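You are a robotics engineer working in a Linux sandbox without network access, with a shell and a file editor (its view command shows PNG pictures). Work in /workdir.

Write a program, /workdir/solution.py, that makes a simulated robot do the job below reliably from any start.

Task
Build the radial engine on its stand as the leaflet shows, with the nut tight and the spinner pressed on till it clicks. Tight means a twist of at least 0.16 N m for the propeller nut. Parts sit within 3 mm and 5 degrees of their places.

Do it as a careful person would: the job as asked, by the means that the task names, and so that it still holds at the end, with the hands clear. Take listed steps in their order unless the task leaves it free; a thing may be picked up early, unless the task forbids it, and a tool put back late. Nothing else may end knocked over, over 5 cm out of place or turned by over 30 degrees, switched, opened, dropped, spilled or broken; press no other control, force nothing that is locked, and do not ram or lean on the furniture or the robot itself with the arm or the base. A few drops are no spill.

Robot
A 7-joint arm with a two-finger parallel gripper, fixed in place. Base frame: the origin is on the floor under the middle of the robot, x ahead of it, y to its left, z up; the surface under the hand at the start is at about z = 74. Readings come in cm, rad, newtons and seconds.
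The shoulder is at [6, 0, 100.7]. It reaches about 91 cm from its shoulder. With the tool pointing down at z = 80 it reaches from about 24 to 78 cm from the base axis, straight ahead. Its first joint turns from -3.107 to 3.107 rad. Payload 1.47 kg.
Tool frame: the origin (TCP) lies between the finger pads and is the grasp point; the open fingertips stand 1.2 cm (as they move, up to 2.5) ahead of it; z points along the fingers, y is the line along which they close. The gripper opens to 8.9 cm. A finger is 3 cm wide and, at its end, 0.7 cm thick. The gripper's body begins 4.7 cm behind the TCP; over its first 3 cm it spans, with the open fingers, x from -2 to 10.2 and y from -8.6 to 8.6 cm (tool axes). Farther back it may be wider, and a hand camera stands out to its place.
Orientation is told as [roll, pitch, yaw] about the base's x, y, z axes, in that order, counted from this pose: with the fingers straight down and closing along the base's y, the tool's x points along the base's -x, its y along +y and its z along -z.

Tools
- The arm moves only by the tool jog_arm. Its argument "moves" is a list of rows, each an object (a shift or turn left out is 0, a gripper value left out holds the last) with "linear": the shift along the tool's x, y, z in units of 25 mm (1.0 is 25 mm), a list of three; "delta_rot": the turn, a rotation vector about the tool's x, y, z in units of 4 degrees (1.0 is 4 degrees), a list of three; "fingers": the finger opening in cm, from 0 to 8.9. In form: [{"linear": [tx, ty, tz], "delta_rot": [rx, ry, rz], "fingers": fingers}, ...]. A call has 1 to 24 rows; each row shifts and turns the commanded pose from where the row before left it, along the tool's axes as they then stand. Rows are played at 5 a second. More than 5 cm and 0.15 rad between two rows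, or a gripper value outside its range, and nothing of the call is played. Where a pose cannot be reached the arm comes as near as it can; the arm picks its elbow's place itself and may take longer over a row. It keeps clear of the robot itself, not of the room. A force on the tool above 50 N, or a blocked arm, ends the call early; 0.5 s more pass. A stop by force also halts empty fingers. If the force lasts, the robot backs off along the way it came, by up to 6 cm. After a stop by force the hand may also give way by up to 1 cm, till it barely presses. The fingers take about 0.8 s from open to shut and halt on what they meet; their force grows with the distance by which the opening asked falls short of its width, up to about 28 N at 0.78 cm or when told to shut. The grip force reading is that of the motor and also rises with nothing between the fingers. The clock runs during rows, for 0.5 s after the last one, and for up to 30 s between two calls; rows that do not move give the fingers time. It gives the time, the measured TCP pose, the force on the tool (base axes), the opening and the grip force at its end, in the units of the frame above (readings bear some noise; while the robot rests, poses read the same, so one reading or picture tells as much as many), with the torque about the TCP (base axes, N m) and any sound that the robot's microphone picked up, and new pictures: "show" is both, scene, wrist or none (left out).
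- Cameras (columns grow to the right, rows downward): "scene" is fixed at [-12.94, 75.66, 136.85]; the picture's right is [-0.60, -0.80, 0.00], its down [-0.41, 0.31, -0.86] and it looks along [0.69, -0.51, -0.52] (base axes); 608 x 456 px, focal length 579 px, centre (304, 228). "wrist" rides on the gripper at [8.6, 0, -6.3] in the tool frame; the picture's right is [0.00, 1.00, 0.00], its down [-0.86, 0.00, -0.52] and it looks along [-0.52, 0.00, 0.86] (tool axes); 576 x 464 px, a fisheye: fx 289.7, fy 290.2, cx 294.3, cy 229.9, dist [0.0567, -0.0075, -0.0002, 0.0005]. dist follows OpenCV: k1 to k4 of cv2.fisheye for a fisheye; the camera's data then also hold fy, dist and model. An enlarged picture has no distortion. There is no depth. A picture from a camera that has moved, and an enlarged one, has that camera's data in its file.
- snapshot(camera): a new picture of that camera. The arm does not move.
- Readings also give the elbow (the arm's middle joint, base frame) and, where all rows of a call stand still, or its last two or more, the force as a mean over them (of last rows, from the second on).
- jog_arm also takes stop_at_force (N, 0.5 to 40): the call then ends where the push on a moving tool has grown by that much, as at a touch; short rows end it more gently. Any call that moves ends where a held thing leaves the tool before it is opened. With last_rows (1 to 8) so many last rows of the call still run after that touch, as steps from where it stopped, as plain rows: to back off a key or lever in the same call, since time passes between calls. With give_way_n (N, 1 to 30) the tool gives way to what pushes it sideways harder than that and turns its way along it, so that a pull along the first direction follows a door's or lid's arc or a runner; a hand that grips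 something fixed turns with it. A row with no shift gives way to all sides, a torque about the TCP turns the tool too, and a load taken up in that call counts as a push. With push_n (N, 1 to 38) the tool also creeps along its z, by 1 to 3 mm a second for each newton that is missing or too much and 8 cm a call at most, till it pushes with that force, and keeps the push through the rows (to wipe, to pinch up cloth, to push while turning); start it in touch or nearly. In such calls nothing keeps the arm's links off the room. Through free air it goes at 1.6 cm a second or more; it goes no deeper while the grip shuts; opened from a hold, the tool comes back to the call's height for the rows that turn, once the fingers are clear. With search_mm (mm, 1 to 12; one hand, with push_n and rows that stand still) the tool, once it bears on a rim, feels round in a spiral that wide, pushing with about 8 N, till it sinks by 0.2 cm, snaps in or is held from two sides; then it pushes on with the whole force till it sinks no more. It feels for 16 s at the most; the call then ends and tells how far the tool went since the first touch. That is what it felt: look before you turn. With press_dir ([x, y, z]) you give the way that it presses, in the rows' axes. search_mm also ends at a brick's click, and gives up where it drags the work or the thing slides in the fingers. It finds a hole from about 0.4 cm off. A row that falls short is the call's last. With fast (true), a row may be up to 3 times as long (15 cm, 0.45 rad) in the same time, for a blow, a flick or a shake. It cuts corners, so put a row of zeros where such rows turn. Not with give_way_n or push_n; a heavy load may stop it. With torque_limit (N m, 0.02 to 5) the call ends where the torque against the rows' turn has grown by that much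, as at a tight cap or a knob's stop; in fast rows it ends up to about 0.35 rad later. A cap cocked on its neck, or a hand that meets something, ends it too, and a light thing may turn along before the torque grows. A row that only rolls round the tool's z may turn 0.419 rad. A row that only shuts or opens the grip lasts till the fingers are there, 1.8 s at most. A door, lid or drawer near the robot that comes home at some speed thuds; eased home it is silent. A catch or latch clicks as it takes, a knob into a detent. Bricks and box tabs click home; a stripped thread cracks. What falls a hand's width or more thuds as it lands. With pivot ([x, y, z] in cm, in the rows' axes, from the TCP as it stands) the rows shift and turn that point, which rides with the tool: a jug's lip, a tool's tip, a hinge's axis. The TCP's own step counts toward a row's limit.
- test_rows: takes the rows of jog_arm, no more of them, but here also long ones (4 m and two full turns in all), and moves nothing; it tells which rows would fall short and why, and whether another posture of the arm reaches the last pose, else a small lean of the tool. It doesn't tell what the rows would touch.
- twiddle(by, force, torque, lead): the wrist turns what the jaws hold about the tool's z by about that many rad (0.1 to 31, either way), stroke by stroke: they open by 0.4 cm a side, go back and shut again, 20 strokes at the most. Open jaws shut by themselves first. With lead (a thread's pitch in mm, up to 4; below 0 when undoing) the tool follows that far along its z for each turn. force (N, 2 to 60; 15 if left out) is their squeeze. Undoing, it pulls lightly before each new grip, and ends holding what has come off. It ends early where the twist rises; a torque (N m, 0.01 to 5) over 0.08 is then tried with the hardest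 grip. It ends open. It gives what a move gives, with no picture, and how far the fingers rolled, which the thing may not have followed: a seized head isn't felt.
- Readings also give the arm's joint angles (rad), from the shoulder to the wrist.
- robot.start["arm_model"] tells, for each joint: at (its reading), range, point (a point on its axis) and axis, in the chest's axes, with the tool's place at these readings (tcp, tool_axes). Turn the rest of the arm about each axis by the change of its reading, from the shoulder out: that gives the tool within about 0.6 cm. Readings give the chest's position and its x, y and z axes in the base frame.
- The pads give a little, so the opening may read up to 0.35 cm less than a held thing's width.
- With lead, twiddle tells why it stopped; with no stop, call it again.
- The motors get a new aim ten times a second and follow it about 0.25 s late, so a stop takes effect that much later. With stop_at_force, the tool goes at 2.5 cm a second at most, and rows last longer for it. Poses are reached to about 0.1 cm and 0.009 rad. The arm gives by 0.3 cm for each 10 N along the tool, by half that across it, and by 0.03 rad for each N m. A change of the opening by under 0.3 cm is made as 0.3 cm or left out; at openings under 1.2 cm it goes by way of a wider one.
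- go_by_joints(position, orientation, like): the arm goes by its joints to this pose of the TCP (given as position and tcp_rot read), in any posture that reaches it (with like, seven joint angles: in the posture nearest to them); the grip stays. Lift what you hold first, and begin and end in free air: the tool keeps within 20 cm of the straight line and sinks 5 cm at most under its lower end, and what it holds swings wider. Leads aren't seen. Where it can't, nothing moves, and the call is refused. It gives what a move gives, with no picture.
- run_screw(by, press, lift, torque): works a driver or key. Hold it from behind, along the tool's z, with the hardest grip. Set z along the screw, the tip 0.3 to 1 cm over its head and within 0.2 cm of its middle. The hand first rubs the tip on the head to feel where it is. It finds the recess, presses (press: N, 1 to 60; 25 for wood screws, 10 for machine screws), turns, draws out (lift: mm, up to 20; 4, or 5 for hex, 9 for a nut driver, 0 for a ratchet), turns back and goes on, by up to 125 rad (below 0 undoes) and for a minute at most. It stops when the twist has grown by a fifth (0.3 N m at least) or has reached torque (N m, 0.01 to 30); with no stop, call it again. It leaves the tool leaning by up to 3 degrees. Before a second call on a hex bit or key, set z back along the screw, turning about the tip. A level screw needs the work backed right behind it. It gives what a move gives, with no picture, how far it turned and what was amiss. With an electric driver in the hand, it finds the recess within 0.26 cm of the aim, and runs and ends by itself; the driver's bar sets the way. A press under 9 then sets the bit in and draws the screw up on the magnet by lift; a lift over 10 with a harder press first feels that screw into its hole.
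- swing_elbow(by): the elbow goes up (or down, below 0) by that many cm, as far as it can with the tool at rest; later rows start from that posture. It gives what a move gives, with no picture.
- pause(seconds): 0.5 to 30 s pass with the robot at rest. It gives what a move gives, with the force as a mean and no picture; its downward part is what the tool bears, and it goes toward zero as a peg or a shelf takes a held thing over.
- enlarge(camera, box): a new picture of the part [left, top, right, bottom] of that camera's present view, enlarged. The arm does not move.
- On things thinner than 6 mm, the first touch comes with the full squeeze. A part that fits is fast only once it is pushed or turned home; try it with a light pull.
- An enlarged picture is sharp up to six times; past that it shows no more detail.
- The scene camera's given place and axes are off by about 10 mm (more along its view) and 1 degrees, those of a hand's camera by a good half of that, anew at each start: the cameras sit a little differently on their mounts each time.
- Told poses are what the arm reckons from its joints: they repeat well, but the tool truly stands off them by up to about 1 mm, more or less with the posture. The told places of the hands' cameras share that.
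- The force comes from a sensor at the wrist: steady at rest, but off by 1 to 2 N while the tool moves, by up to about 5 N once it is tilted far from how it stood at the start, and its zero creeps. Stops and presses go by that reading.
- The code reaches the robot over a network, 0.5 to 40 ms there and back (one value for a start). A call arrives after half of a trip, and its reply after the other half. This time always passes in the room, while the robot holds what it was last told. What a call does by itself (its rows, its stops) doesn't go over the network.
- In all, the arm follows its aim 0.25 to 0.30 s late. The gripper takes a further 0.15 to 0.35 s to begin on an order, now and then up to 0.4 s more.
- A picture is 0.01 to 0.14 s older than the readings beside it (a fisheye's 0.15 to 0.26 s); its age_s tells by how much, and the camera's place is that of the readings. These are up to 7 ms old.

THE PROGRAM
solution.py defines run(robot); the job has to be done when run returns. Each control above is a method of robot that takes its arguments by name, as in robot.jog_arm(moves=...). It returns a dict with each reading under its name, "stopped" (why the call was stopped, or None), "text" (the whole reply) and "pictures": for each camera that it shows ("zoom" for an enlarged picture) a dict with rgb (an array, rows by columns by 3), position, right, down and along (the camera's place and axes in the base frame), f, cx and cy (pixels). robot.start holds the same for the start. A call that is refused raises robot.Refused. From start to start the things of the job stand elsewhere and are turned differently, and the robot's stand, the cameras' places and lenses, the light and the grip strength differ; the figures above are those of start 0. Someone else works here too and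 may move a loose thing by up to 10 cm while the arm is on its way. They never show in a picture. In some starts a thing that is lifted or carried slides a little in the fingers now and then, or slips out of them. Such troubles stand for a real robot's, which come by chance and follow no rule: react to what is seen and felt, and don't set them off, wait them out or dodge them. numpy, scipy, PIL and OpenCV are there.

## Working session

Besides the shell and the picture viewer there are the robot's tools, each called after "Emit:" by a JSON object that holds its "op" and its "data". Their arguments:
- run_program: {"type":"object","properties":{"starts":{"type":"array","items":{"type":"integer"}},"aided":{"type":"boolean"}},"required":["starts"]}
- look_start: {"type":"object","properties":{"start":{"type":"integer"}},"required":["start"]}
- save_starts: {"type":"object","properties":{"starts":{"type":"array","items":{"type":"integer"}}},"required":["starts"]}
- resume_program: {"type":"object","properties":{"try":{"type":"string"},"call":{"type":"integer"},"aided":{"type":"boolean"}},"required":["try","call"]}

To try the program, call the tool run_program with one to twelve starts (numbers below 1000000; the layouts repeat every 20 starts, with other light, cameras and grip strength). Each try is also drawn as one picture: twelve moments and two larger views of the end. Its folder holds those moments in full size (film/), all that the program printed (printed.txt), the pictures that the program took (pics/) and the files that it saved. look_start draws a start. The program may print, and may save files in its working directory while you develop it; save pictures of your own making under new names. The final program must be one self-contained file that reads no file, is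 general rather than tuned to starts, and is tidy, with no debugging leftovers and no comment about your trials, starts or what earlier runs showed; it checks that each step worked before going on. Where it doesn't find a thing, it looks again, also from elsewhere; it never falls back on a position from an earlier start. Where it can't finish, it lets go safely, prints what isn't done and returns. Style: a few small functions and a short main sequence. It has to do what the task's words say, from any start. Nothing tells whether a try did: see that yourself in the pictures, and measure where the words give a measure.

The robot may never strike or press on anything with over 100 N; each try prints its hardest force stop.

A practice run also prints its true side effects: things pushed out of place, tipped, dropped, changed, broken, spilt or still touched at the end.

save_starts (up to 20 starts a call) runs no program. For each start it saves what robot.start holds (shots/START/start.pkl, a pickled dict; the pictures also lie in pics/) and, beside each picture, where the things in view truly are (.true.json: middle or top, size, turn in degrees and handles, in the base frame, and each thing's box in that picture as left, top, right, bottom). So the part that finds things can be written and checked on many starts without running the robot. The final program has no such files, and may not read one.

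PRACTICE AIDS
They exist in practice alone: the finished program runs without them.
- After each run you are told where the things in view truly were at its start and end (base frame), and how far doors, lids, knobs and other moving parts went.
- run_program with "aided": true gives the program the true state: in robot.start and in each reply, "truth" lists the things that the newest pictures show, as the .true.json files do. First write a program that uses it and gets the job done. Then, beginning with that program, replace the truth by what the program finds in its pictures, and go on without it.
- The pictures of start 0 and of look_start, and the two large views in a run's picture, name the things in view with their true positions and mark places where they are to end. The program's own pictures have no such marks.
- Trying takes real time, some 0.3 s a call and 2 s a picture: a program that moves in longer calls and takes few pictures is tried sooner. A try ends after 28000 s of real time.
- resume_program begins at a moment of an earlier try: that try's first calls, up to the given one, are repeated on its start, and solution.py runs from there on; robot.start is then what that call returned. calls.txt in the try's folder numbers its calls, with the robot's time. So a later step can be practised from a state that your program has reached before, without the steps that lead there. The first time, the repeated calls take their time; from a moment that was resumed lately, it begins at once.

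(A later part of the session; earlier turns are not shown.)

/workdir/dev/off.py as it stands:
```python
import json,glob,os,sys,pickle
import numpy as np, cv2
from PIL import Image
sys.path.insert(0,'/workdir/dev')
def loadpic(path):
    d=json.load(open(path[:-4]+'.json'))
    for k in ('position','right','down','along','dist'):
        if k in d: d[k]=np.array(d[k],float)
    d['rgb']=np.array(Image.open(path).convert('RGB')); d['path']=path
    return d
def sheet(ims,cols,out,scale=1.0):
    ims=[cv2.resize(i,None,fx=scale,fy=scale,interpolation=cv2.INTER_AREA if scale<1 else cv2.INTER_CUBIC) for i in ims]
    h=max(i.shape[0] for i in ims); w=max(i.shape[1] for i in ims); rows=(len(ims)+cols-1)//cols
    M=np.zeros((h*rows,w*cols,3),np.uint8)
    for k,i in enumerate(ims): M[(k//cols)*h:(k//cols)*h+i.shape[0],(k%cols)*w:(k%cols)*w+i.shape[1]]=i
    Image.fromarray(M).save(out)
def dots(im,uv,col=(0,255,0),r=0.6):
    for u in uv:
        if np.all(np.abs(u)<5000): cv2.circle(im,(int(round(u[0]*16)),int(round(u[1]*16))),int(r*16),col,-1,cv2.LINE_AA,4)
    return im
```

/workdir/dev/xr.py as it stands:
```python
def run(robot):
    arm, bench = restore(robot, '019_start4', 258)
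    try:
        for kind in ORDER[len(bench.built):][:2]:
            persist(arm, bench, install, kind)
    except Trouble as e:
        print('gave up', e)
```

```bash
cd /workdir && cat dev/debug.py dev/build.sh dev/resume.sh dev/show.py; ls dev runs | head -150
```

```text
# ---- debug hooks
import pickle, time as _time
np.set_printoptions(suppress=True, linewidth=220, precision=2)
_S = dict(n=0, arm=None, truth=None, bench=None)
_NAMES = {'cylinder': 'engine cylinder', 'propeller': 'two-blade propeller'}
_log = open('log.txt', 'w')
def _p(*a):
    arm = _S['arm']
    print(f"[{_S['n']} t{arm.reply['clock'] if arm and hasattr(arm, 'reply') else 0:.0f}]", *a, file=_log, flush=True)
class _Robot:
    def __init__(s, robot): s.r = robot; s.start = robot.start; s.Refused = robot.Refused; _S['truth'] = robot.start.get('truth')
    def __getattr__(s, name):
        f = getattr(s.r, name)
        def g(**k):
            r = f(**k); _S['n'] += 1
            if r.get('pictures'): _S['truth'] = r.get('truth'); _S['pic'] = _S['n']; _S['npic'] = _S.get('npic', 0) + 1
            if name == 'go_by_joints' or name == 'enlarge': _S['seen'] = {}
            if name == 'snapshot': _S.setdefault('seen', {}).update({(t['name'], *np.round(t['centre'])): t for t in r.get('truth') or []})
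            if r.get('stopped') and 'as much as was asked' not in r['stopped']: _p('  STOP', name, r['stopped'][:160], r.get('position'), 'F', r.get('force'))
            extra = [l for l in r['text'].split('\n') if l.split(':')[0] not in ('clock', 'position', 'tcp_rot', 'force', 'moment', 'grip_width', 'finger_force', 'joint angles', 'elbow', 'chest position', 'chest axes', 'mean force') and not l.startswith('joints allow') and l != r.get('stopped')]
            if extra and not r.get('pictures') and name != 'pause' and not all(e.startswith('mean') for e in extra): _p('  TEXT', name, ' | '.join(extra)[:400])
            return r
        return g
_init = Arm.__init__
def _i(self, robot): _S['arm'] = self; _init(self, _Robot(robot))
Arm.__init__ = _i
def _truth(shape, pose):
    kind = [k for k in ORDER if k.shape is shape]
    if not kind or not _S['truth']: return ''
    c = apply(pose, shape.middle)
    T = [t for t in _S['truth'] if t['name'] == _NAMES.get(kind[0].name, kind[0].name)]
    if not T: return 'no truth'
    t = min(T, key=lambda t: norm(c - t['centre']))
    return f"err {c - t['centre']} yaw {np.degrees(wrap(heading(pose[:, 0]) - np.radians(t['yaw']), kind[0].period)) if kind[0].period else 0:.1f} truetilt {t.get('tilt')}"
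_best = best_fit
def best_fit(view, shape, guesses, radius, spread, axes=np.eye(3), screens=()):
    pose, q = _best(view, shape, guesses, radius, spread, axes, screens)
    g = guesses[len(guesses) // 2]
    name = ([k.name for k in ORDER if k.shape is shape] + ['stand'])[0]
    _p(f"  fit {name} q={q:.2f} d={axes.T @ (apply(pose, shape.middle) - apply(g, shape.middle))} r(deg)={np.degrees(axes.T @ g[:3, :3] @ turn_between(g, pose))}", _truth(shape, pose))
    pickle.dump(dict(pic=_S['pic'], npic=_S['npic'], mount=_S['arm'].mount, name=name, guesses=guesses, radius=radius, spread=spread, axes=axes, tool=_S['arm'].pose, width=_S['arm'].width, pose=pose, q=q, truth=_S['truth']), open('fits.pkl', 'ab'))
    return pose, q
def _trace(name, show=lambda r, *a: ''):
    f = globals().get(name)
    if f is None: return
    def g(*a, **k):
        t = _time.process_time()
        try: r = f(*a, **k)
        except Trouble as e:
            if not hasattr(e, 'told'):
                e.told = 1; _p(name, 'TROUBLE', e, _st())
            raise
        _p(name, f'({_time.process_time() - t:.1f}s)', show(r, *a)); return r
    globals()[name] = g
def _st():
    a = _S['arm']; return f"post {posture(a.pose)} w {a.width} q {np.array(a.reply['joint angles'])} F {a.reply['force']}"
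_trace('calibrate', lambda r, *a: f"mount {r[0][:3, 3]} {turn_between(np.eye(4), r[0]) * 1000} stand {r[1][:3, 3]} {np.degrees(heading(r[1][:, 0])):.2f} err {r[2]:.2f}")
def _fp(r, bench, *a):
    _p('  TRUTH', ' '.join(f"{t['name'][-9:]}{t['centre']}/{t.get('tilt')}" for t in _S.get('seen', {}).values()))
    _S['bench'] = bench; pickle.dump(dict(front=bench.front, stand=bench.stand, mount=_S['arm'].mount, leaflet=(bench.leaflet.low, bench.leaflet.high, bench.leaflet.pose), loose=[(p.kind.name, p.pose) for p in bench.loose]), open('bench.pkl', 'ab'))
    return ' '.join(f"{p.kind.name[:11]}{p.pose[:2, 3].round(1)}" for p in bench.loose)
_trace('find_parts', _fp)
_trace('take', lambda r, *a: a[2].kind.name + ' ' + _st())
_trace('set_down', lambda r, *a: _st())
_trace('clear_hand', lambda r, *a: _st())
_trace('withdraw', lambda r, *a: _st())
_trace('sink', lambda r, *a: f'{r} goal {a[2]:.2f} h {height(a[0], a[1]):.2f}')
_trace('tighten')
_trace('click_on', lambda r, *a: f'{r} h {height(a[0], a[1]):.2f}')
_trace('plan_lift', lambda r, *a: f'aside {distance(r[0], r[1]) * (len(r) > 2):.1f} {len(r)}')
_trace('lower', lambda r, *a: f'h {height(a[0], a[2]):.2f}')
_trace('take_stock')
_trace('enter', lambda r, *a: _st())
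_trace('install', lambda r, *a: '=====' + a[2].name)

_feel = Arm.feel
def _f(self, pose, *a, **k):
    r = _feel(self, pose, *a, **k)
    if VERBOSE or not r: _p('    feel', r, 'left', self.pose[:3, 3] - pose[:3, 3], 'F', self.reply['force'], 'M', self.reply['moment'])
    return r
Arm.feel = _f
VERBOSE = False
def _dump(bench, arm):
    return dict(n=_S['n'], bearing=bench.bearing, front=bench.front, stand=bench.stand, mount=arm.mount, leaflet=(bench.leaflet.low, bench.leaflet.high, bench.leaflet.pose), loose=[(p.kind.name, p.pose) for p in bench.loose], built=[(p.kind.name, p.pose) for p in bench.built], start=arm.robot.start['pictures']['wrist'], camera=arm.camera)
_inst = install
def install(arm, bench, kind):
    pickle.dump(_dump(bench, arm), open('points.pkl', 'ab')); _p('CHECKPOINT', kind.name)
    return _inst(arm, bench, kind)
def restore(robot, run, n):
    import glob
    with open(glob.glob(f'/workdir/runs/{run}*')[0] + '/points.pkl', 'rb') as f:
        while (d := pickle.load(f))['n'] != n: pass
    robot.start['pictures'] = {'wrist': d['start']}
    arm = Arm(robot); arm.mount, arm.camera = d['mount'], d['camera']; _S['n'] = n
    K = {k.name: k for k in ORDER}
    bench = Bench(d['bearing']); bench.front, bench.stand = d['front'], d['stand']; bench.leaflet = Block(*d['leaflet'][:2], pose=d['leaflet'][2])
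    bench.loose = [Part(K[a], b) for a, b in d['loose']]; bench.built = [Part(K[a], b) for a, b in d['built']]
    return arm, bench
#!/bin/bash
# build.sh [extra files]: joins the sources into solution.py
cd /workdir; cat src/[a-z]_*.py "$@" > solution.py; cat src/[a-z]_*.py > dev/sol.py
#!/bin/bash
# resume.sh RUN CALL [COUNT]: builds a solution that goes on from a checkpoint
cat > /workdir/dev/xr.py <<EOT
def run(robot):
    arm, bench = restore(robot, '$1', $2)
    try:
        for kind in ORDER[len(bench.built):][:${3:-99}]:
            persist(arm, bench, kind)
    except Trouble as e:
        print('gave up', e)
EOT
bash /workdir/dev/build.sh dev/debug.py dev/xr.py
from fits import *
ims=[]
for a in sys.argv[1:]:
    run,sel=a.split(':'); R=records(run)
    for s in sel.split(','):
        ims+=[draw(r) for r in R if (str(r['pic'])==s if s.isdigit() else s in r['name'])]
ims=ims[:12]; n=len(ims)
sheet(ims,min(n,3 if n<=6 else 4),'/workdir/v/a.png',0.9 if n<=6 else 0.65)
dev:
ba.py
build.sh
debug.py
e1.py
e2.py
e3.py
e4.py
e5.py
e6.py
e7.py
fitround.py
fits.py
fitstand.py
geo.py
he0.npy
lf.pkl
lib0.py
off.py
rect.py
resume.sh
show.py
sol.py
t1.py
t10.py
t11.py
t12.py
t2.py
t3.py
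t4.py
t5.py
t6.py
t7.py
t8.py
t9.py
x1.py
x2.py
x3.py
x4.py
xr.py
xs.npy

runs:
002_start0
003_start0
004_start0
005_start0
006_start0
007_start20
007_start21
007_start22
007_start23
007_start24
007_start25
007_start26
007_start27
007_start28
007_start29
008_start0
009_start0
010_start0
011_start0
012_start0
013_start0
014_start0
015_start0
016_start0
017_start0
018_start0
019_start1
019_start2
019_start3
019_start4
020_start4
021_start10
021_start11
021_start3
021_start5
021_start6
021_start7
021_start8
021_start9
022_start11
022_start12
022_start13
022_start14
022_start15
022_start16
022_start17
022_start18
022_start19
022_start5
022_start6
022_start9
```

```bash
cd /workdir && for s in 5 16 11 12; do echo "== $s"; awk '/CHECKPOINT spinner/{f=1} f' runs/022_start$s/log.txt | cut -c1-260 | head -34; done
```

```text
== 5
[492 t957] CHECKPOINT spinner
[496 t965]   fit spinner q=0.87 d=[ 0.05  0.04 -0.  ] r(deg)=[ 0. -0.  0.] err [0.07 0.05 0.05] yaw 0.0 truetilt 0
[501 t976]   fit spinner q=0.76 d=[-0.01 -0.   -0.  ] r(deg)=[-0. -0. -0.] err [0.06 0.04 0.05] yaw 0.0 truetilt 0
[506 t985] take (0.0s) spinner post [ 0.17 50.46 77.1  -2.19 -0.    0.4 ] w 2.76 q [-0.35  0.64  0.46  1.82  0.04  1.   -2.31] F [-0.4, -0.5, 0.7]
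[506 t985] plan_lift (0.0s) aside 0.0 3
[512 t997] set_down (0.0s) post [ 0.11 56.43 84.53 -2.23 -0.    0.4 ] w 4.35 q [-0.33  0.71  0.45  1.46  0.01  1.29 -2.29] F [-0.2, -0.6, 0.7]
[517 t1006]   fit spinner q=0.88 d=[-0.05  0.09  0.  ] r(deg)=[-0. -0.  0.] err [-0.03  0.08  0.05] yaw 0.0 truetilt 0
[522 t1013] take (0.0s) spinner post [ 0.16 54.49 76.83  0.44  0.    0.  ] w 2.8 q [ 0.19  0.53 -0.03  1.94  0.03  0.68  0.41] F [-0.7, -0.4, 0.7]
[522 t1013] plan_lift (0.0s) aside 0.0 3
[526 t1020]   fit spinner q=0.93 d=[0.01 0.03 0.1 ] r(deg)=[-0.46  0.05  0.02] err [ 0.04  0.05 -0.06] yaw 0.0 truetilt 0
[529 t1025]     feel False left [0.03 0.02 0.16] F [-0.5, -0.4, 1.3] M [0.08, -0.08, -0.01]
[532 t1031] click_on (0.0s) False h -0.53
[536 t1037]   fit spinner q=0.93 d=[-0.15  0.01 -0.78] r(deg)=[ 0.05 -0.33  0.03] err [0.01 0.07 0.08] yaw 0.0 truetilt 1
[539 t1041]     feel False left [ 0.05 -0.    0.31] F [-0.7, -0.5, 1.4] M [0.06, -0.08, -0.02]
[542 t1048] click_on (0.0s) False h 0.14
[546 t1053]   fit spinner q=0.93 d=[-0.07 -0.01 -0.06] r(deg)=[-0.17 -0.25  0.  ] err [0.07 0.01 0.03] yaw 0.0 truetilt 0
[549 t1057]     feel False left [-0.06  0.01  0.83] F [-0.8, -0.3, 0.6] M [0.04, -0.11, -0.01]
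[552 t1063] click_on (0.0s) False h 0.28
[556 t1068]   fit spinner q=0.89 d=[ 0.15  0.01 -0.13] r(deg)=[ -0.09 -14.41   0.01] err [0.07 0.02 0.06] yaw 0.0 truetilt 15
[556 t1068] enter TROUBLE the spinner has slid in the fingers post [ 0.41 50.39 91.66  0.4   0.01  0.  ] w 2.72 q [ 0.32  0.16  0.09  2.   -0.    0.98  0.4 ] F [-0.7, -0.1, 0.4]
[557 t1069] clear_hand TROUBLE no free place for the spinner post [ 0.41 50.41 92.41  0.4   0.01  0.  ] w 2.72 q [ 0.32  0.15  0.09  1.99 -0.    1.    0.4 ] F [-0.6, -0.4, 0.5]
[558 t1071] clear_hand TROUBLE no free place for the spinner post [ 0.41 50.39 92.36  0.4   0.01  0.  ] w 2.72 q [ 0.32  0.15  0.09  1.99 -0.    1.    0.4 ] F [-0.8, -0.5, 0.6]
[559 t1073] clear_hand TROUBLE no free place for the spinner post [ 0.41 50.38 92.36  0.4   0.01  0.  ] w 2.72 q [ 0.32  0.15  0.09  1.99 -0.    1.    0.4 ] F [-0.6, -0.3, 0.7]
[560 t1075] clear_hand TROUBLE no free place for the spinner post [ 0.41 50.38 92.37  0.4   0.01  0.  ] w 2.72 q [ 0.32  0.15  0.09  1.99 -0.    1.    0.4 ] F [-0.7, -0.3, 0.4]
[561 t1077] clear_hand TROUBLE no free place for the spinner post [ 0.41 50.38 92.37  0.4   0.01  0.  ] w 2.72 q [ 0.32  0.15  0.09  1.99 -0.    1.    0.4 ] F [-0.7, -0.4, 0.5]
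[562 t1079] clear_hand TROUBLE no free place for the spinner post [ 0.41 50.38 92.36  0.4   0.01  0.  ] w 2.72 q [ 0.32  0.15  0.09  1.99 -0.    1.    0.4 ] F [-0.5, -0.4, 0.6]
[563 t1081] clear_hand TROUBLE no free place for the spinner post [ 0.41 50.38 92.37  0.4   0.01  0.  ] w 2.72 q [ 0.32  0.15  0.09  1.99 -0.    1.    0.4 ] F [-0.7, -0.6, 0.6]
[564 t1082] clear_hand TROUBLE no free place for the spinner post [ 0.41 50.38 92.36  0.4   0.01  0.  ] w 2.72 q [ 0.32  0.15  0.09  1.99 -0.    1.    0.4 ] F [-0.7, -0.5, 0.4]
[565 t1087] withdraw (0.0s) post [  0.41  53.96 107.98   1.57   0.01   0.01] w 2.67 q [ 0.41  0.21  0.01  1.45 -0.01  1.47  1.58] F [-0.7, -0.4, 0.4]
== 16
[512 t959] CHECKPOINT spinner
[516 t967]   fit spinner q=0.89 d=[ 0.12 -0.02 -0.  ] r(deg)=[-0.  0.  0.] err [-0.03  0.12  0.05] yaw 0.0 truetilt 0
[521 t975] take (0.0s) spinner post [-0.02 64.61 76.75 -0.28 -0.01 -0.  ] w 2.69 q [-0.04  0.84  0.03  1.4  -0.04  0.9  -0.26] F [-0.4, -0.5, -0.1]
[521 t975] plan_lift (0.0s) aside 0.0 3
[525 t984]   fit spinner q=0.89 d=[ 0.14 -0.11 -0.25] r(deg)=[0.43 0.16 0.  ] err [-0.03  0.14 -0.05] yaw 0.0 truetilt 0
[528 t988]     feel False left [0.02 0.02 0.77] F [-1.1, -0.7, -0.1] M [0.09, -0.12, 0.0]
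[531 t992]   STOP jog_arm stopped in row 4: the force on the tool passed its limit at 50 N (the readings are from after the stop); the commanded pose is now the measured one [43.87, 29.74, 89.72] F [-1.0, -0.6, 0.5]
[531 t992]   TEXT jog_arm stops so far: 1, the hardest at 50 N
[531 t993] click_on (0.0s) False h -0.04
[532 t993]   TEXT jog_arm stops so far: 1, the hardest at 50 N
[534 t997]   fit spinner q=0.85 d=[-0.08  0.03 -0.39] r(deg)=[ 0.75 -3.39  0.03] err [-0.04  0.05 -0.08] yaw 0.0 truetilt 4
[535 t997]   TEXT jog_arm stops so far: 1, the hardest at 50 N
[536 t998]   TEXT jog_arm stops so far: 1, the hardest at 50 N
[537 t999]   TEXT jog_arm stops so far: 1, the hardest at 50 N
[537 t1001]     feel False left [0.03 0.02 0.74] F [-1.1, -0.8, 0.1] M [0.1, -0.12, 0.0]
[538 t1001]   TEXT jog_arm stops so far: 1, the hardest at 50 N
[539 t1003]   TEXT jog_arm stops so far: 1, the hardest at 50 N
[540 t1005]   TEXT jog_arm stops so far: 1, the hardest at 50 N
[540 t1007] click_on (0.0s) False h 0.23
[541 t1007]   TEXT jog_arm stops so far: 1, the hardest at 50 N
[542 t1009]   TEXT jog_arm stops so far: 1, the hardest at 50 N
[544 t1012]   fit spinner q=0.88 d=[-0.    0.    0.01] r(deg)=[0.02 0.06 0.  ] err [-0.06  0.16 -0.06] yaw 0.0 truetilt 0
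[545 t1012]   TEXT jog_arm stops so far: 1, the hardest at 50 N
[546 t1013]   TEXT jog_arm stops so far: 1, the hardest at 50 N
[547 t1014]   TEXT jog_arm stops so far: 1, the hardest at 50 N
[547 t1016]     feel False left [0.01 0.03 0.9 ] F [-1.1, -1.0, 0.0] M [0.12, -0.08, 0.0]
[548 t1016]   TEXT jog_arm stops so far: 1, the hardest at 50 N
[549 t1018]   TEXT jog_arm stops so far: 1, the hardest at 50 N
[550 t1020]   TEXT jog_arm stops so far: 1, the hardest at 50 N
[550 t1022] click_on (0.0s) False h 0.71
[551 t1022]   TEXT jog_arm stops so far: 1, the hardest at 50 N
[552 t1024]   TEXT jog_arm stops so far: 1, the hardest at 50 N
[554 t1027]   fit spinner q=0.90 d=[ 0.1   0.07 -0.1 ] r(deg)=[ 0.5  -8.47 -0.04] err [-0.09  0.1   0.01] yaw 0.0 truetilt 9
[554 t1027] enter TROUBLE the spinner has slid in the fingers post [ 0.67 48.13 91.85 -0.39 -0.02  0.05] w 2.69 q [ 0.3   0.06  0.36  2.14 -0.03  0.9  -0.37] F [-0.7, -0.7, -0.2]
== 11
[583 t1092] CHECKPOINT spinner
[588 t1101]   fit spinner q=0.88 d=[-0.07  0.08 -0.  ] r(deg)=[-0.  0.  0.] err [0.03 0.01 0.05] yaw 0.0 truetilt 0
[593 t1109] take (0.0s) spinner post [-0.35 55.32 76.67  0.17  0.    0.  ] w 2.8 q [-0.22  0.56 -0.15  1.89  0.12  0.7   0.09] F [-0.2, -0.7, 0.5]
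[593 t1109] plan_lift (0.0s) aside 0.0 3
[598 t1119]   fit spinner q=0.89 d=[ 0.07 -0.05 -0.05] r(deg)=[ 0.04  0.06 -0.  ] err [ 0.09 -0.01  0.01] yaw 0.0 truetilt 0
[604 t1130] click_on (0.0s) False h -0.46
[608 t1135]   fit spinner q=0.91 d=[-0.23  0.01 -0.65] r(deg)=[ 0.27 -0.32  0.01] err [0.07 0.   0.01] yaw 0.0 truetilt 1
[611 t1140]     feel False left [0.   0.03 0.28] F [-0.4, -1.0, 0.7] M [0.14, -0.04, 0.02]
[614 t1144]   TEXT jog_arm heard: snap
[614 t1146] click_on (0.0s) True h -0.61
[614 t1146] enter (0.6s) post [ 0.45 57.28 88.71  0.2  -0.    0.01] w 2.76 q [ 0.33  0.41  0.15  1.74 -0.08  0.98  0.25] F [-4.0, -3.7, 16.0]
[621 t1155]   fit spinner q=0.91 d=[ 0.02 -0.01  0.1 ] r(deg)=[ 0.04 -0.16 -0.  ] err [0.11 0.06 0.03] yaw 0.0 truetilt 0
[621 t1155] install (0.9s) =====spinner
[622 t1158] withdraw (0.0s) post [  0.45  53.98 108.     1.57  -0.    -0.  ] w 8.88 q [ 0.44  0.23  0.02  1.44 -0.01  1.49  1.58] F [-0.2, -0.8, 0.0]
== 12
[494 t930] CHECKPOINT spinner
[498 t937]   fit spinner q=0.75 d=[-0.12 -0.19 -0.  ] r(deg)=[-0.  0.  0.] err [-0.02 -0.08  0.05] yaw 0.0 truetilt 0
[503 t944] take (0.0s) spinner post [-0.01 31.4  76.74 -0.27  0.   -0.  ] w 2.64 q [-0.01 -0.05  0.    2.81  0.    0.39 -0.27] F [-0.6, 0.0, 0.3]
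[503 t944] plan_lift (0.0s) aside 0.0 3
[507 t950]   fit spinner q=0.86 d=[0.   0.02 0.05] r(deg)=[0.17 0.04 0.  ] err [-0.15 -0.09 -0.09] yaw 0.0 truetilt 0
[510 t955]     feel False left [-0.   -0.01  0.18] F [-0.7, 0.1, 0.7] M [-0.02, -0.09, -0.01]
[512 t957]   TEXT jog_arm heard: snap
[512 t959] click_on (0.0s) True h 0.06
[512 t959] enter (0.4s) post [ 0.32 48.24 90.08 -0.21 -0.    0.  ] w 2.64 q [ 0.15  0.12  0.17  2.1  -0.03  0.92 -0.19] F [-10.3, -3.3, 20.0]
[519 t968]   fit spinner q=0.85 d=[ 0.04 -0.    0.1 ] r(deg)=[ 0.18 -0.45  0.  ] err [-0.08 -0.03 -0.  ] yaw 0.0 truetilt 0
[519 t968] install (0.7s) =====spinner
[520 t972] withdraw (0.0s) post [  0.32  54.06 108.03  -1.57  -0.     0.  ] w 8.87 q [ 0.11  0.23  0.24  1.44 -0.05  1.48 -1.54] F [-0.4, -0.4, 0.1]
```

```bash
cd /workdir && tail -60 runs/022_start19/log.txt | cut -c1-260 | head -40; cat dev/fits.py
```

```text
[243 t404] lower (0.0s) h 0.04
[249 t410]   fit cylinder q=0.85 d=[ 0.06 -0.01 -0.08] r(deg)=[-1.26  1.08  0.01] err [-0.09  0.01 -0.02] yaw 0.2 truetilt 2
[249 t410] install (0.8s) =====cylinder
[249 t410] CHECKPOINT cylinder
[254 t421]   fit cylinder q=0.76 d=[-0.11  0.1  -0.  ] r(deg)=[0.   0.   1.99] err [-0.25 -0.1  -0.  ] yaw -0.4 truetilt 0
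[259 t428] take (0.0s) cylinder post [ 1.53 62.06 76.77 -1.48  0.   -0.  ] w 2.48 q [ 1.02  0.9   0.69  1.52 -0.65  0.97 -1.11] F [0.7, 0.6, 0.7]
[259 t428] plan_lift (0.0s) aside 0.0 3
[263 t435]   fit cylinder q=0.79 d=[-0.12 -0.12 -0.03] r(deg)=[ 0.08  0.39 -0.32] err [-0.13  0.07  0.02] yaw -0.1 truetilt 0
[266 t439] sink (0.0s) True goal 1.50 h 1.54
[266 t439] enter (0.2s) post [ 1.12 60.61 81.86 -0.56 -0.   -0.01] w 2.48 q [ 0.75  0.68  0.46  1.6  -0.36  0.95 -0.34] F [1.1, 2.9, 1.5]
[266 t439] sink (0.0s) True goal 2.00 h 1.54
[267 t440] sink (0.0s) True goal 0.40 h 0.34
[268 t441] sink (0.0s) True goal 0.10 h 0.13
[269 t443]     feel False left [0.02 0.03 0.63] F [0.5, 1.2, 1.5] M [-0.03, 0.07, 0.02]
[269 t443] lower (0.0s) h 0.04
[275 t450]   fit cylinder q=0.84 d=[-0.01 -0.01 -0.14] r(deg)=[-2.18 -0.34 -0.01] err [-0.19 -0.04 -0.09] yaw 0.6 truetilt 2
[275 t450] install (0.7s) =====cylinder
[275 t450] CHECKPOINT cylinder
[279 t456]   fit cylinder q=0.75 d=[-0.23  0.21 -0.  ] r(deg)=[ 0.   -0.    7.42] err [-0.18 -0.08 -0.  ] yaw 0.2 truetilt 0
[284 t463] take (0.0s) cylinder post [ 1.48 70.36 76.29 -1.67  0.    0.  ] w 6.44 q [ 1.21  1.2   0.62  0.88 -0.61  1.21 -1.45] F [0.6, 0.4, 0.6]
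[284 t463] plan_lift (0.0s) aside 0.0 3
[290 t475] set_down (0.0s) post [ 1.47 62.19 84.3  -1.66  0.   -0.  ] w 8.03 q [ 0.93  0.79  0.75  1.48 -0.57  1.1  -1.34] F [0.5, 0.4, 0.5]
[294 t482]   fit cylinder q=0.76 d=[ 0.1   0.08 -0.  ] r(deg)=[0.   0.   0.12] err [-0.1   0.03 -0.  ] yaw -0.3 truetilt 0
[299 t488] take (0.0s) cylinder post [ 1.47 63.47 76.75 -0.1   0.   -0.  ] w 2.52 q [ 1.15  0.85  0.43  1.45 -0.39  0.93  0.12] F [0.6, 0.3, 0.6]
[299 t488] plan_lift (0.0s) aside 0.0 3
[303 t497]   fit cylinder q=0.80 d=[ 0.21  0.08 -0.06] r(deg)=[-0.13  0.31 -1.12] err [-0.18 -0.07  0.  ] yaw 0.3 truetilt 0
[306 t501]     feel False left [-0.08 -0.01  0.5 ] F [-1.7, -1.0, 2.0] M [-0.06, 0.1, 0.0]
[307 t502] sink (0.0s) True goal 1.50 h 1.52
[307 t502] enter (0.4s) post [ 1.14 49.46 81.84 -2.32 -0.   -0.01] w 2.52 q [ 0.31  0.45  0.88  2.11 -0.5   0.79 -1.97] F [-1.7, -0.2, 1.1]
[307 t502] sink (0.0s) True goal 2.00 h 1.52
[308 t504] sink (0.0s) True goal 0.40 h 0.43
[309 t505] sink (0.0s) True goal 0.10 h 0.10
[310 t506]     feel False left [0.   0.   0.56] F [-2.3, -0.3, 1.5] M [-0.02, 0.1, 0.05]
[310 t506] lower (0.0s) h -0.04
[316 t512]   fit cylinder q=0.82 d=[ 0.02 -0.05 -0.13] r(deg)=[ 0.84 -2.05  0.  ] err [-0.14 -0.03 -0.08] yaw 0.5 truetilt 2
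[316 t512] install (1.0s) =====cylinder
[316 t512] CHECKPOINT cylinder
[318 t517] withdraw (0.0s) post [  1.14  54.02 107.99  -1.57   0.    -0.  ] w 8.89 q [ 1.11  0.23  0.04  1.44 -0.01  1.48 -1.56] F [0.6, 0.4, 0.3]
[322 t524]   fit cylinder q=0.78 d=[-0.41 -0.18 -0.  ] r(deg)=[ 0.   -0.   -8.51] err [-0.18 -0.06 -0.  ] yaw 0.2 truetilt 0
[327 t531] take (0.0s) cylinder post [ 1.57 77.65 77.22  0.58  0.    0.4 ] w 2.48 q [ 1.76  1.17 -0.29  0.93  0.02  0.74  0.69] F [0.9, 0.4, 0.5]
from off import *
from sol import *
np.set_printoptions(suppress=True,linewidth=200,precision=2)
SH={k.name:k.shape for k in ORDER}; SH['stand']=STAND
def records(run):
    d=glob.glob(f'/workdir/runs/{run}*')[0]; out=[]
    with open(d+'/fits.pkl','rb') as f:
        while True:
            try: r=pickle.load(f)
            except EOFError: break
            r['dir']=d; out.append(r)
    pics=sorted(glob.glob(d+'/pics/*zoom.png'),key=lambda p:int(os.path.basename(p).split('_')[0]))
    keys=sorted({r['pic'] for r in out}); pics=pics[-len(keys):] if len(pics)>=len(keys) else pics
    every=sorted(glob.glob(d+'/pics/*.png'),key=lambda p:int(os.path.basename(p).split('_')[0])); every=[p for p in every if not os.path.basename(p).startswith('000_')]
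    for r in out: r['path']=every[r['npic']-1] if 'npic' in r else pics[keys.index(r['pic'])]
    return out
def view_of(r): return View(loadpic(r['path']),r['mount'])
def scr(r): return [b.at(r['tool']) for b in fingers(r['width'])]
def draw(r,pose=None,v=None,label=''):
    v=v or view_of(r); pose=r['pose'] if pose is None else pose; sh=SH[r['name']]
    P,_=sh.edges(pose,v.eye,scr(r)); im=dots(v.rgb.copy(),v.project(apply(pose,P)),r=1.0)
    cv2.putText(im,f"{r['pic']} {r['name']} {r['q']:.2f} {label}",(5,20),0,0.6,(255,0,0),2); return im
if __name__=='__main__':
    R=records(sys.argv[1]); sel=sys.argv[2:]
    if sel and sel[0].isdigit(): R=[r for r in R if str(r['pic']) in sel]
    elif sel: R=[r for r in R if any(s in r['name'] for s in sel)]
    R=R[-12:]; n=len(R)
    sheet([draw(r) for r in R],min(n,3 if n<=6 else 4),'/workdir/v/a.png',0.9 if n<=6 else 0.7)
```

```bash
cd /workdir && ls runs/022_start12 | head -20; grep -h "heard" runs/02*/log.txt | sed 's/.*TEXT//' | sort | uniq -c; awk '/CHECKPOINT propeller nut/{f=1} /CHECKPOINT spinner/{f=0} f' runs/022_start12/log.txt | cut -c1-230; for s in 12 13 14 18; do awk '/CHECKPOINT exhaust/{f=1} /CHECKPOINT cam/{f=0} f' runs/022_start$s/log.txt | cut -c1-200; done
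```

```text
bench.pkl
calls.txt
film
film.png
fits.pkl
log.txt
pics
points.pkl
printed.txt
solution.py
      9  jog_arm heard: snap
[456 t726] CHECKPOINT propeller nut
[461 t736]   fit propeller nut q=0.74 d=[ 0.18  0.11 -0.  ] r(deg)=[-0. -0.  0.] err [-0.03 -0.08  0.05] yaw 0.0 truetilt 0
[466 t744] take (0.0s) propeller nut post [-0.59 62.67 76.71 -1.12 -0.01 -0.  ] w 2.81 q [-0.49  0.77 -0.13  1.52  0.11  0.85 -1.18] F [-0.4, 0.1, 0.0]
[466 t744] plan_lift (0.0s) aside 0.0 3
[471 t754]   fit propeller nut q=0.85 d=[-0.04 -0.05  0.07] r(deg)=[-0.03  0.33 -0.  ] err [-0.1  -0.15 -0.08] yaw 0.0 truetilt 0
[474 t759] sink (0.0s) True goal 1.30 h 1.32
[474 t759] enter (0.5s) post [ 0.32 48.32 90.14 -1.   -0.   -0.  ] w 2.75 q [ 0.09  0.12  0.23  2.1  -0.04  0.93 -0.96] F [0.0, 0.2, -0.3]
[475 t760]     feel False left [ 0.03 -0.05  0.75] F [0.0, -0.2, 0.2] M [-0.03, -0.07, -0.02]
[476 t760]   TEXT twiddle fingers rolled: 13.998 | strokes: 6
[478 t814]   fit propeller nut q=0.84 d=[-0.01 -0.02  0.05] r(deg)=[ 0.02 -0.47  0.  ] err [-0.13 -0.05 -0.09] yaw 0.0 truetilt 0
[481 t816]   TEXT twiddle fingers rolled: 13.998 | strokes: 6
[483 t869]   fit propeller nut q=0.80 d=[ 0.01  0.04 -0.08] r(deg)=[-0.77  0.27 -0.  ] err [-0.1   0.01 -0.09] yaw 0.0 truetilt 0
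[486 t873]   STOP twiddle the twist at the wrist rose to the torque asked for [51.95, 15.02, 88.99] F [-0.5, -0.2, 0.1]
[486 t873]   TEXT twiddle fingers rolled: 9.721 | strokes: 6 | stopped: the twist at the wrist rose to the torque asked for
[488 t923]   fit propeller nut q=0.80 d=[ 0.01 -0.03 -0.17] r(deg)=[ 0.3  -0.79 -0.  ] err [-0.1  -0.06 -0.07] yaw 0.0 truetilt 0
[488 t923] tighten (0.3s) 
[494 t930]   fit propeller nut q=0.72 d=[ 0.03 -0.02  0.08] r(deg)=[ 0.52 -0.91 -0.  ] err [-0.08 -0.06 -0.05] yaw 0.0 truetilt 0
[494 t930] install (1.2s) =====propeller nut
[35 t62] CHECKPOINT exhaust ring
[39 t80]   fit exhaust ring q=0.72 d=[-0.19  0.25  0.  ] r(deg)=[ 0. -0. -0.] err [-0.09 -0.05  0.  ] yaw 0.0 truetilt 0
[44 t88] take (0.0s) exhaust ring post [-0.05 46.56 76.94  1.52  0.2  -0.01] w 1.48 q [ 0.16  0.28 -0.18  2.44  0.25  0.24  1.32] F [-0.1, -0.2, 0.0]
[44 t88] plan_lift (0.0s) aside 0.0 3
[48 t94]   fit exhaust ring q=0.67 d=[-0.03  0.11 -0.11] r(deg)=[-0.15  1.29 -0.  ] err [-0.12 -0.07  0.02] yaw 0.0 truetilt 1
[51 t99] sink (0.0s) True goal 11.80 h 11.91
[51 t99] enter (1.2s) post [ 0.29 42.03 90.25  1.41  0.2  -0.03] w 1.48 q [ 0.4  -0.2  -0.13  2.52  0.06  0.63  1.34] F [-0.1, 0.1, -0.5]
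[52 t104] sink (0.0s) True goal 2.00 h 2.07
[53 t106] sink (0.0s) True goal 0.40 h 0.38
[54 t107] sink (0.0s) True goal 0.10 h 0.23
[55 t108]     feel False left [0.01 0.   0.8 ] F [-0.4, -0.3, 0.7] M [-0.01, -0.02, -0.01]
[55 t108] lower (0.0s) h 0.20
[62 t119]   fit exhaust ring q=0.72 d=[-0.08  0.13  0.07] r(deg)=[-0.3  0.2 -0. ] err [-0.16 -0.04 -0.01] yaw 0.0 truetilt 0
[62 t119] install (1.6s) =====exhaust ring
[35 t64] CHECKPOINT exhaust ring
[39 t83]   fit exhaust ring q=0.59 d=[-0.02  0.24  0.  ] r(deg)=[-0. -0. -0.] err [-0.02  0.05  0.  ] yaw 0.0 truetilt 0
[44 t90] take (0.0s) exhaust ring post [-0.05 48.73 76.9  -1.61 -0.2   0.  ] w 1.44 q [-0.21  0.33  0.15  2.36 -0.11  0.26 -1.54] F [-0.3, -0.1, 0.0]
[44 t90] plan_lift (0.0s) aside 0.0 3
[48 t96]   fit exhaust ring q=0.70 d=[-0.04  0.11 -0.16] r(deg)=[ 0.04  0.45 -0.  ] err [-0.03  0.02  0.14] yaw 0.0 truetilt 0
[51 t101] sink (0.0s) True goal 11.80 h 11.87
[51 t101] enter (1.1s) post [ 0.3  42.   90.2  -1.72 -0.2  -0.01] w 1.44 q [-0.05 -0.22  0.34  2.52  0.16  0.63 -1.84] F [-0.2, -0.3, -0.5]
[52 t106] sink (0.0s) True goal 2.00 h 2.01
[53 t108] sink (0.0s) True goal 0.40 h 0.38
[54 t109] sink (0.0s) True goal 0.10 h 0.20
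[55 t110]     feel False left [-0.05 -0.02  0.79] F [-0.5, -0.2, 0.8] M [0.01, 0.04, 0.02]
[55 t110] lower (0.0s) h 0.18
[61 t117]   fit exhaust ring q=0.68 d=[-0.09  0.12  0.14] r(deg)=[ 0.  0. -0.] err [0.01 0.07 0.13] yaw 0.0 truetilt 0
[61 t117] install (1.4s) =====exhaust ring
[36 t69] CHECKPOINT exhaust ring
[40 t87]   fit exhaust ring q=0.71 d=[ 0.13 -0.03 -0.  ] r(deg)=[-0.  0.  0.] err [-0.15 -0.05 -0.  ] yaw 0.0 truetilt 0
[45 t94] take (0.0s) exhaust ring post [-0.18 61.24 76.87  1.39  0.2  -0.  ] w 1.41 q [ 0.07  0.65 -0.28  1.82  0.4   0.52  1.11] F [0.4, 0.8, 0.2]
[45 t94] plan_lift (0.0s) aside 0.0 3
[49 t101]   fit exhaust ring q=0.66 d=[ 0.09  0.09 -0.1 ] r(deg)=[-0.39  0.6  -0.  ] err [-0.15 -0.12  0.06] yaw 0.0 truetilt 0
[52 t107] sink (0.0s) True goal 11.80 h 11.79
[52 t107] enter (1.2s) post [ 0.14 50.69 90.08  1.27  0.21 -0.02] w 1.41 q [ 0.36  0.08 -0.24  2.2   0.16  0.67  1.13] F [0.5, 0.7, -0.5]
[53 t111] sink (0.0s) True goal 2.00 h 1.99
[54 t113] sink (0.0s) True goal 0.40 h 0.42
[55 t114] sink (0.0s) True goal 0.10 h 0.22
[56 t115]     feel False left [-0.01  0.    0.81] F [-0.1, 0.6, 0.4] M [-0.11, 0.05, -0.01]
[56 t115] lower (0.0s) h 0.21
[63 t126]   fit exhaust ring q=0.74 d=[-0.06 -0.02  0.12] r(deg)=[-0.28  0.56 -0.  ] err [-0.17 -0.12  0.02] yaw 0.0 truetilt 0
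[63 t126] install (1.6s) =====exhaust ring
[35 t68] CHECKPOINT exhaust ring
[39 t88]   fit exhaust ring q=0.58 d=[-0.25  0.14  0.  ] r(deg)=[-0. -0. -0.] err [0.04 0.09 0.  ] yaw 0.0 truetilt 0
[44 t96] take (0.0s) exhaust ring post [-0.03 38.03 76.95  1.54  0.2  -0.  ] w 1.36 q [-0.08  0.07  0.05  2.75  0.03  0.12  1.51] F [0.1, 0.1, -0.1]
[44 t96] plan_lift (0.0s) aside 0.0 3
[48 t103]   fit exhaust ring q=0.69 d=[-0.06 -0.08 -0.14] r(deg)=[-0.16  0.33 -0.  ] err [ 0.03 -0.01  0.13] yaw 0.0 truetilt 0
[51 t108] sink (0.0s) True goal 11.80 h 11.80
[51 t108] enter (1.1s) post [ 0.33 37.38 90.15  1.46  0.2  -0.01] w 1.36 q [ 0.17 -0.38  0.16  2.67  0.15  0.64  1.34] F [0.0, 0.1, -0.7]
[52 t112] sink (0.0s) True goal 2.00 h 2.02
[53 t114] sink (0.0s) True goal 0.40 h 0.36
[54 t115] sink (0.0s) True goal 0.10 h 0.23
[55 t116]     feel False left [ 0.02 -0.01  0.83] F [0.3, -0.4, 0.6] M [-0.01, 0.06, 0.0]
[55 t116] lower (0.0s) h 0.23
[61 t124]   fit exhaust ring q=0.72 d=[-0.07  0.09  0.15] r(deg)=[ 0.2  -0.08 -0.  ] err [-0.01  0.04  0.13] yaw 0.0 truetilt 0
[61 t124] install (1.5s) =====exhaust ring
```

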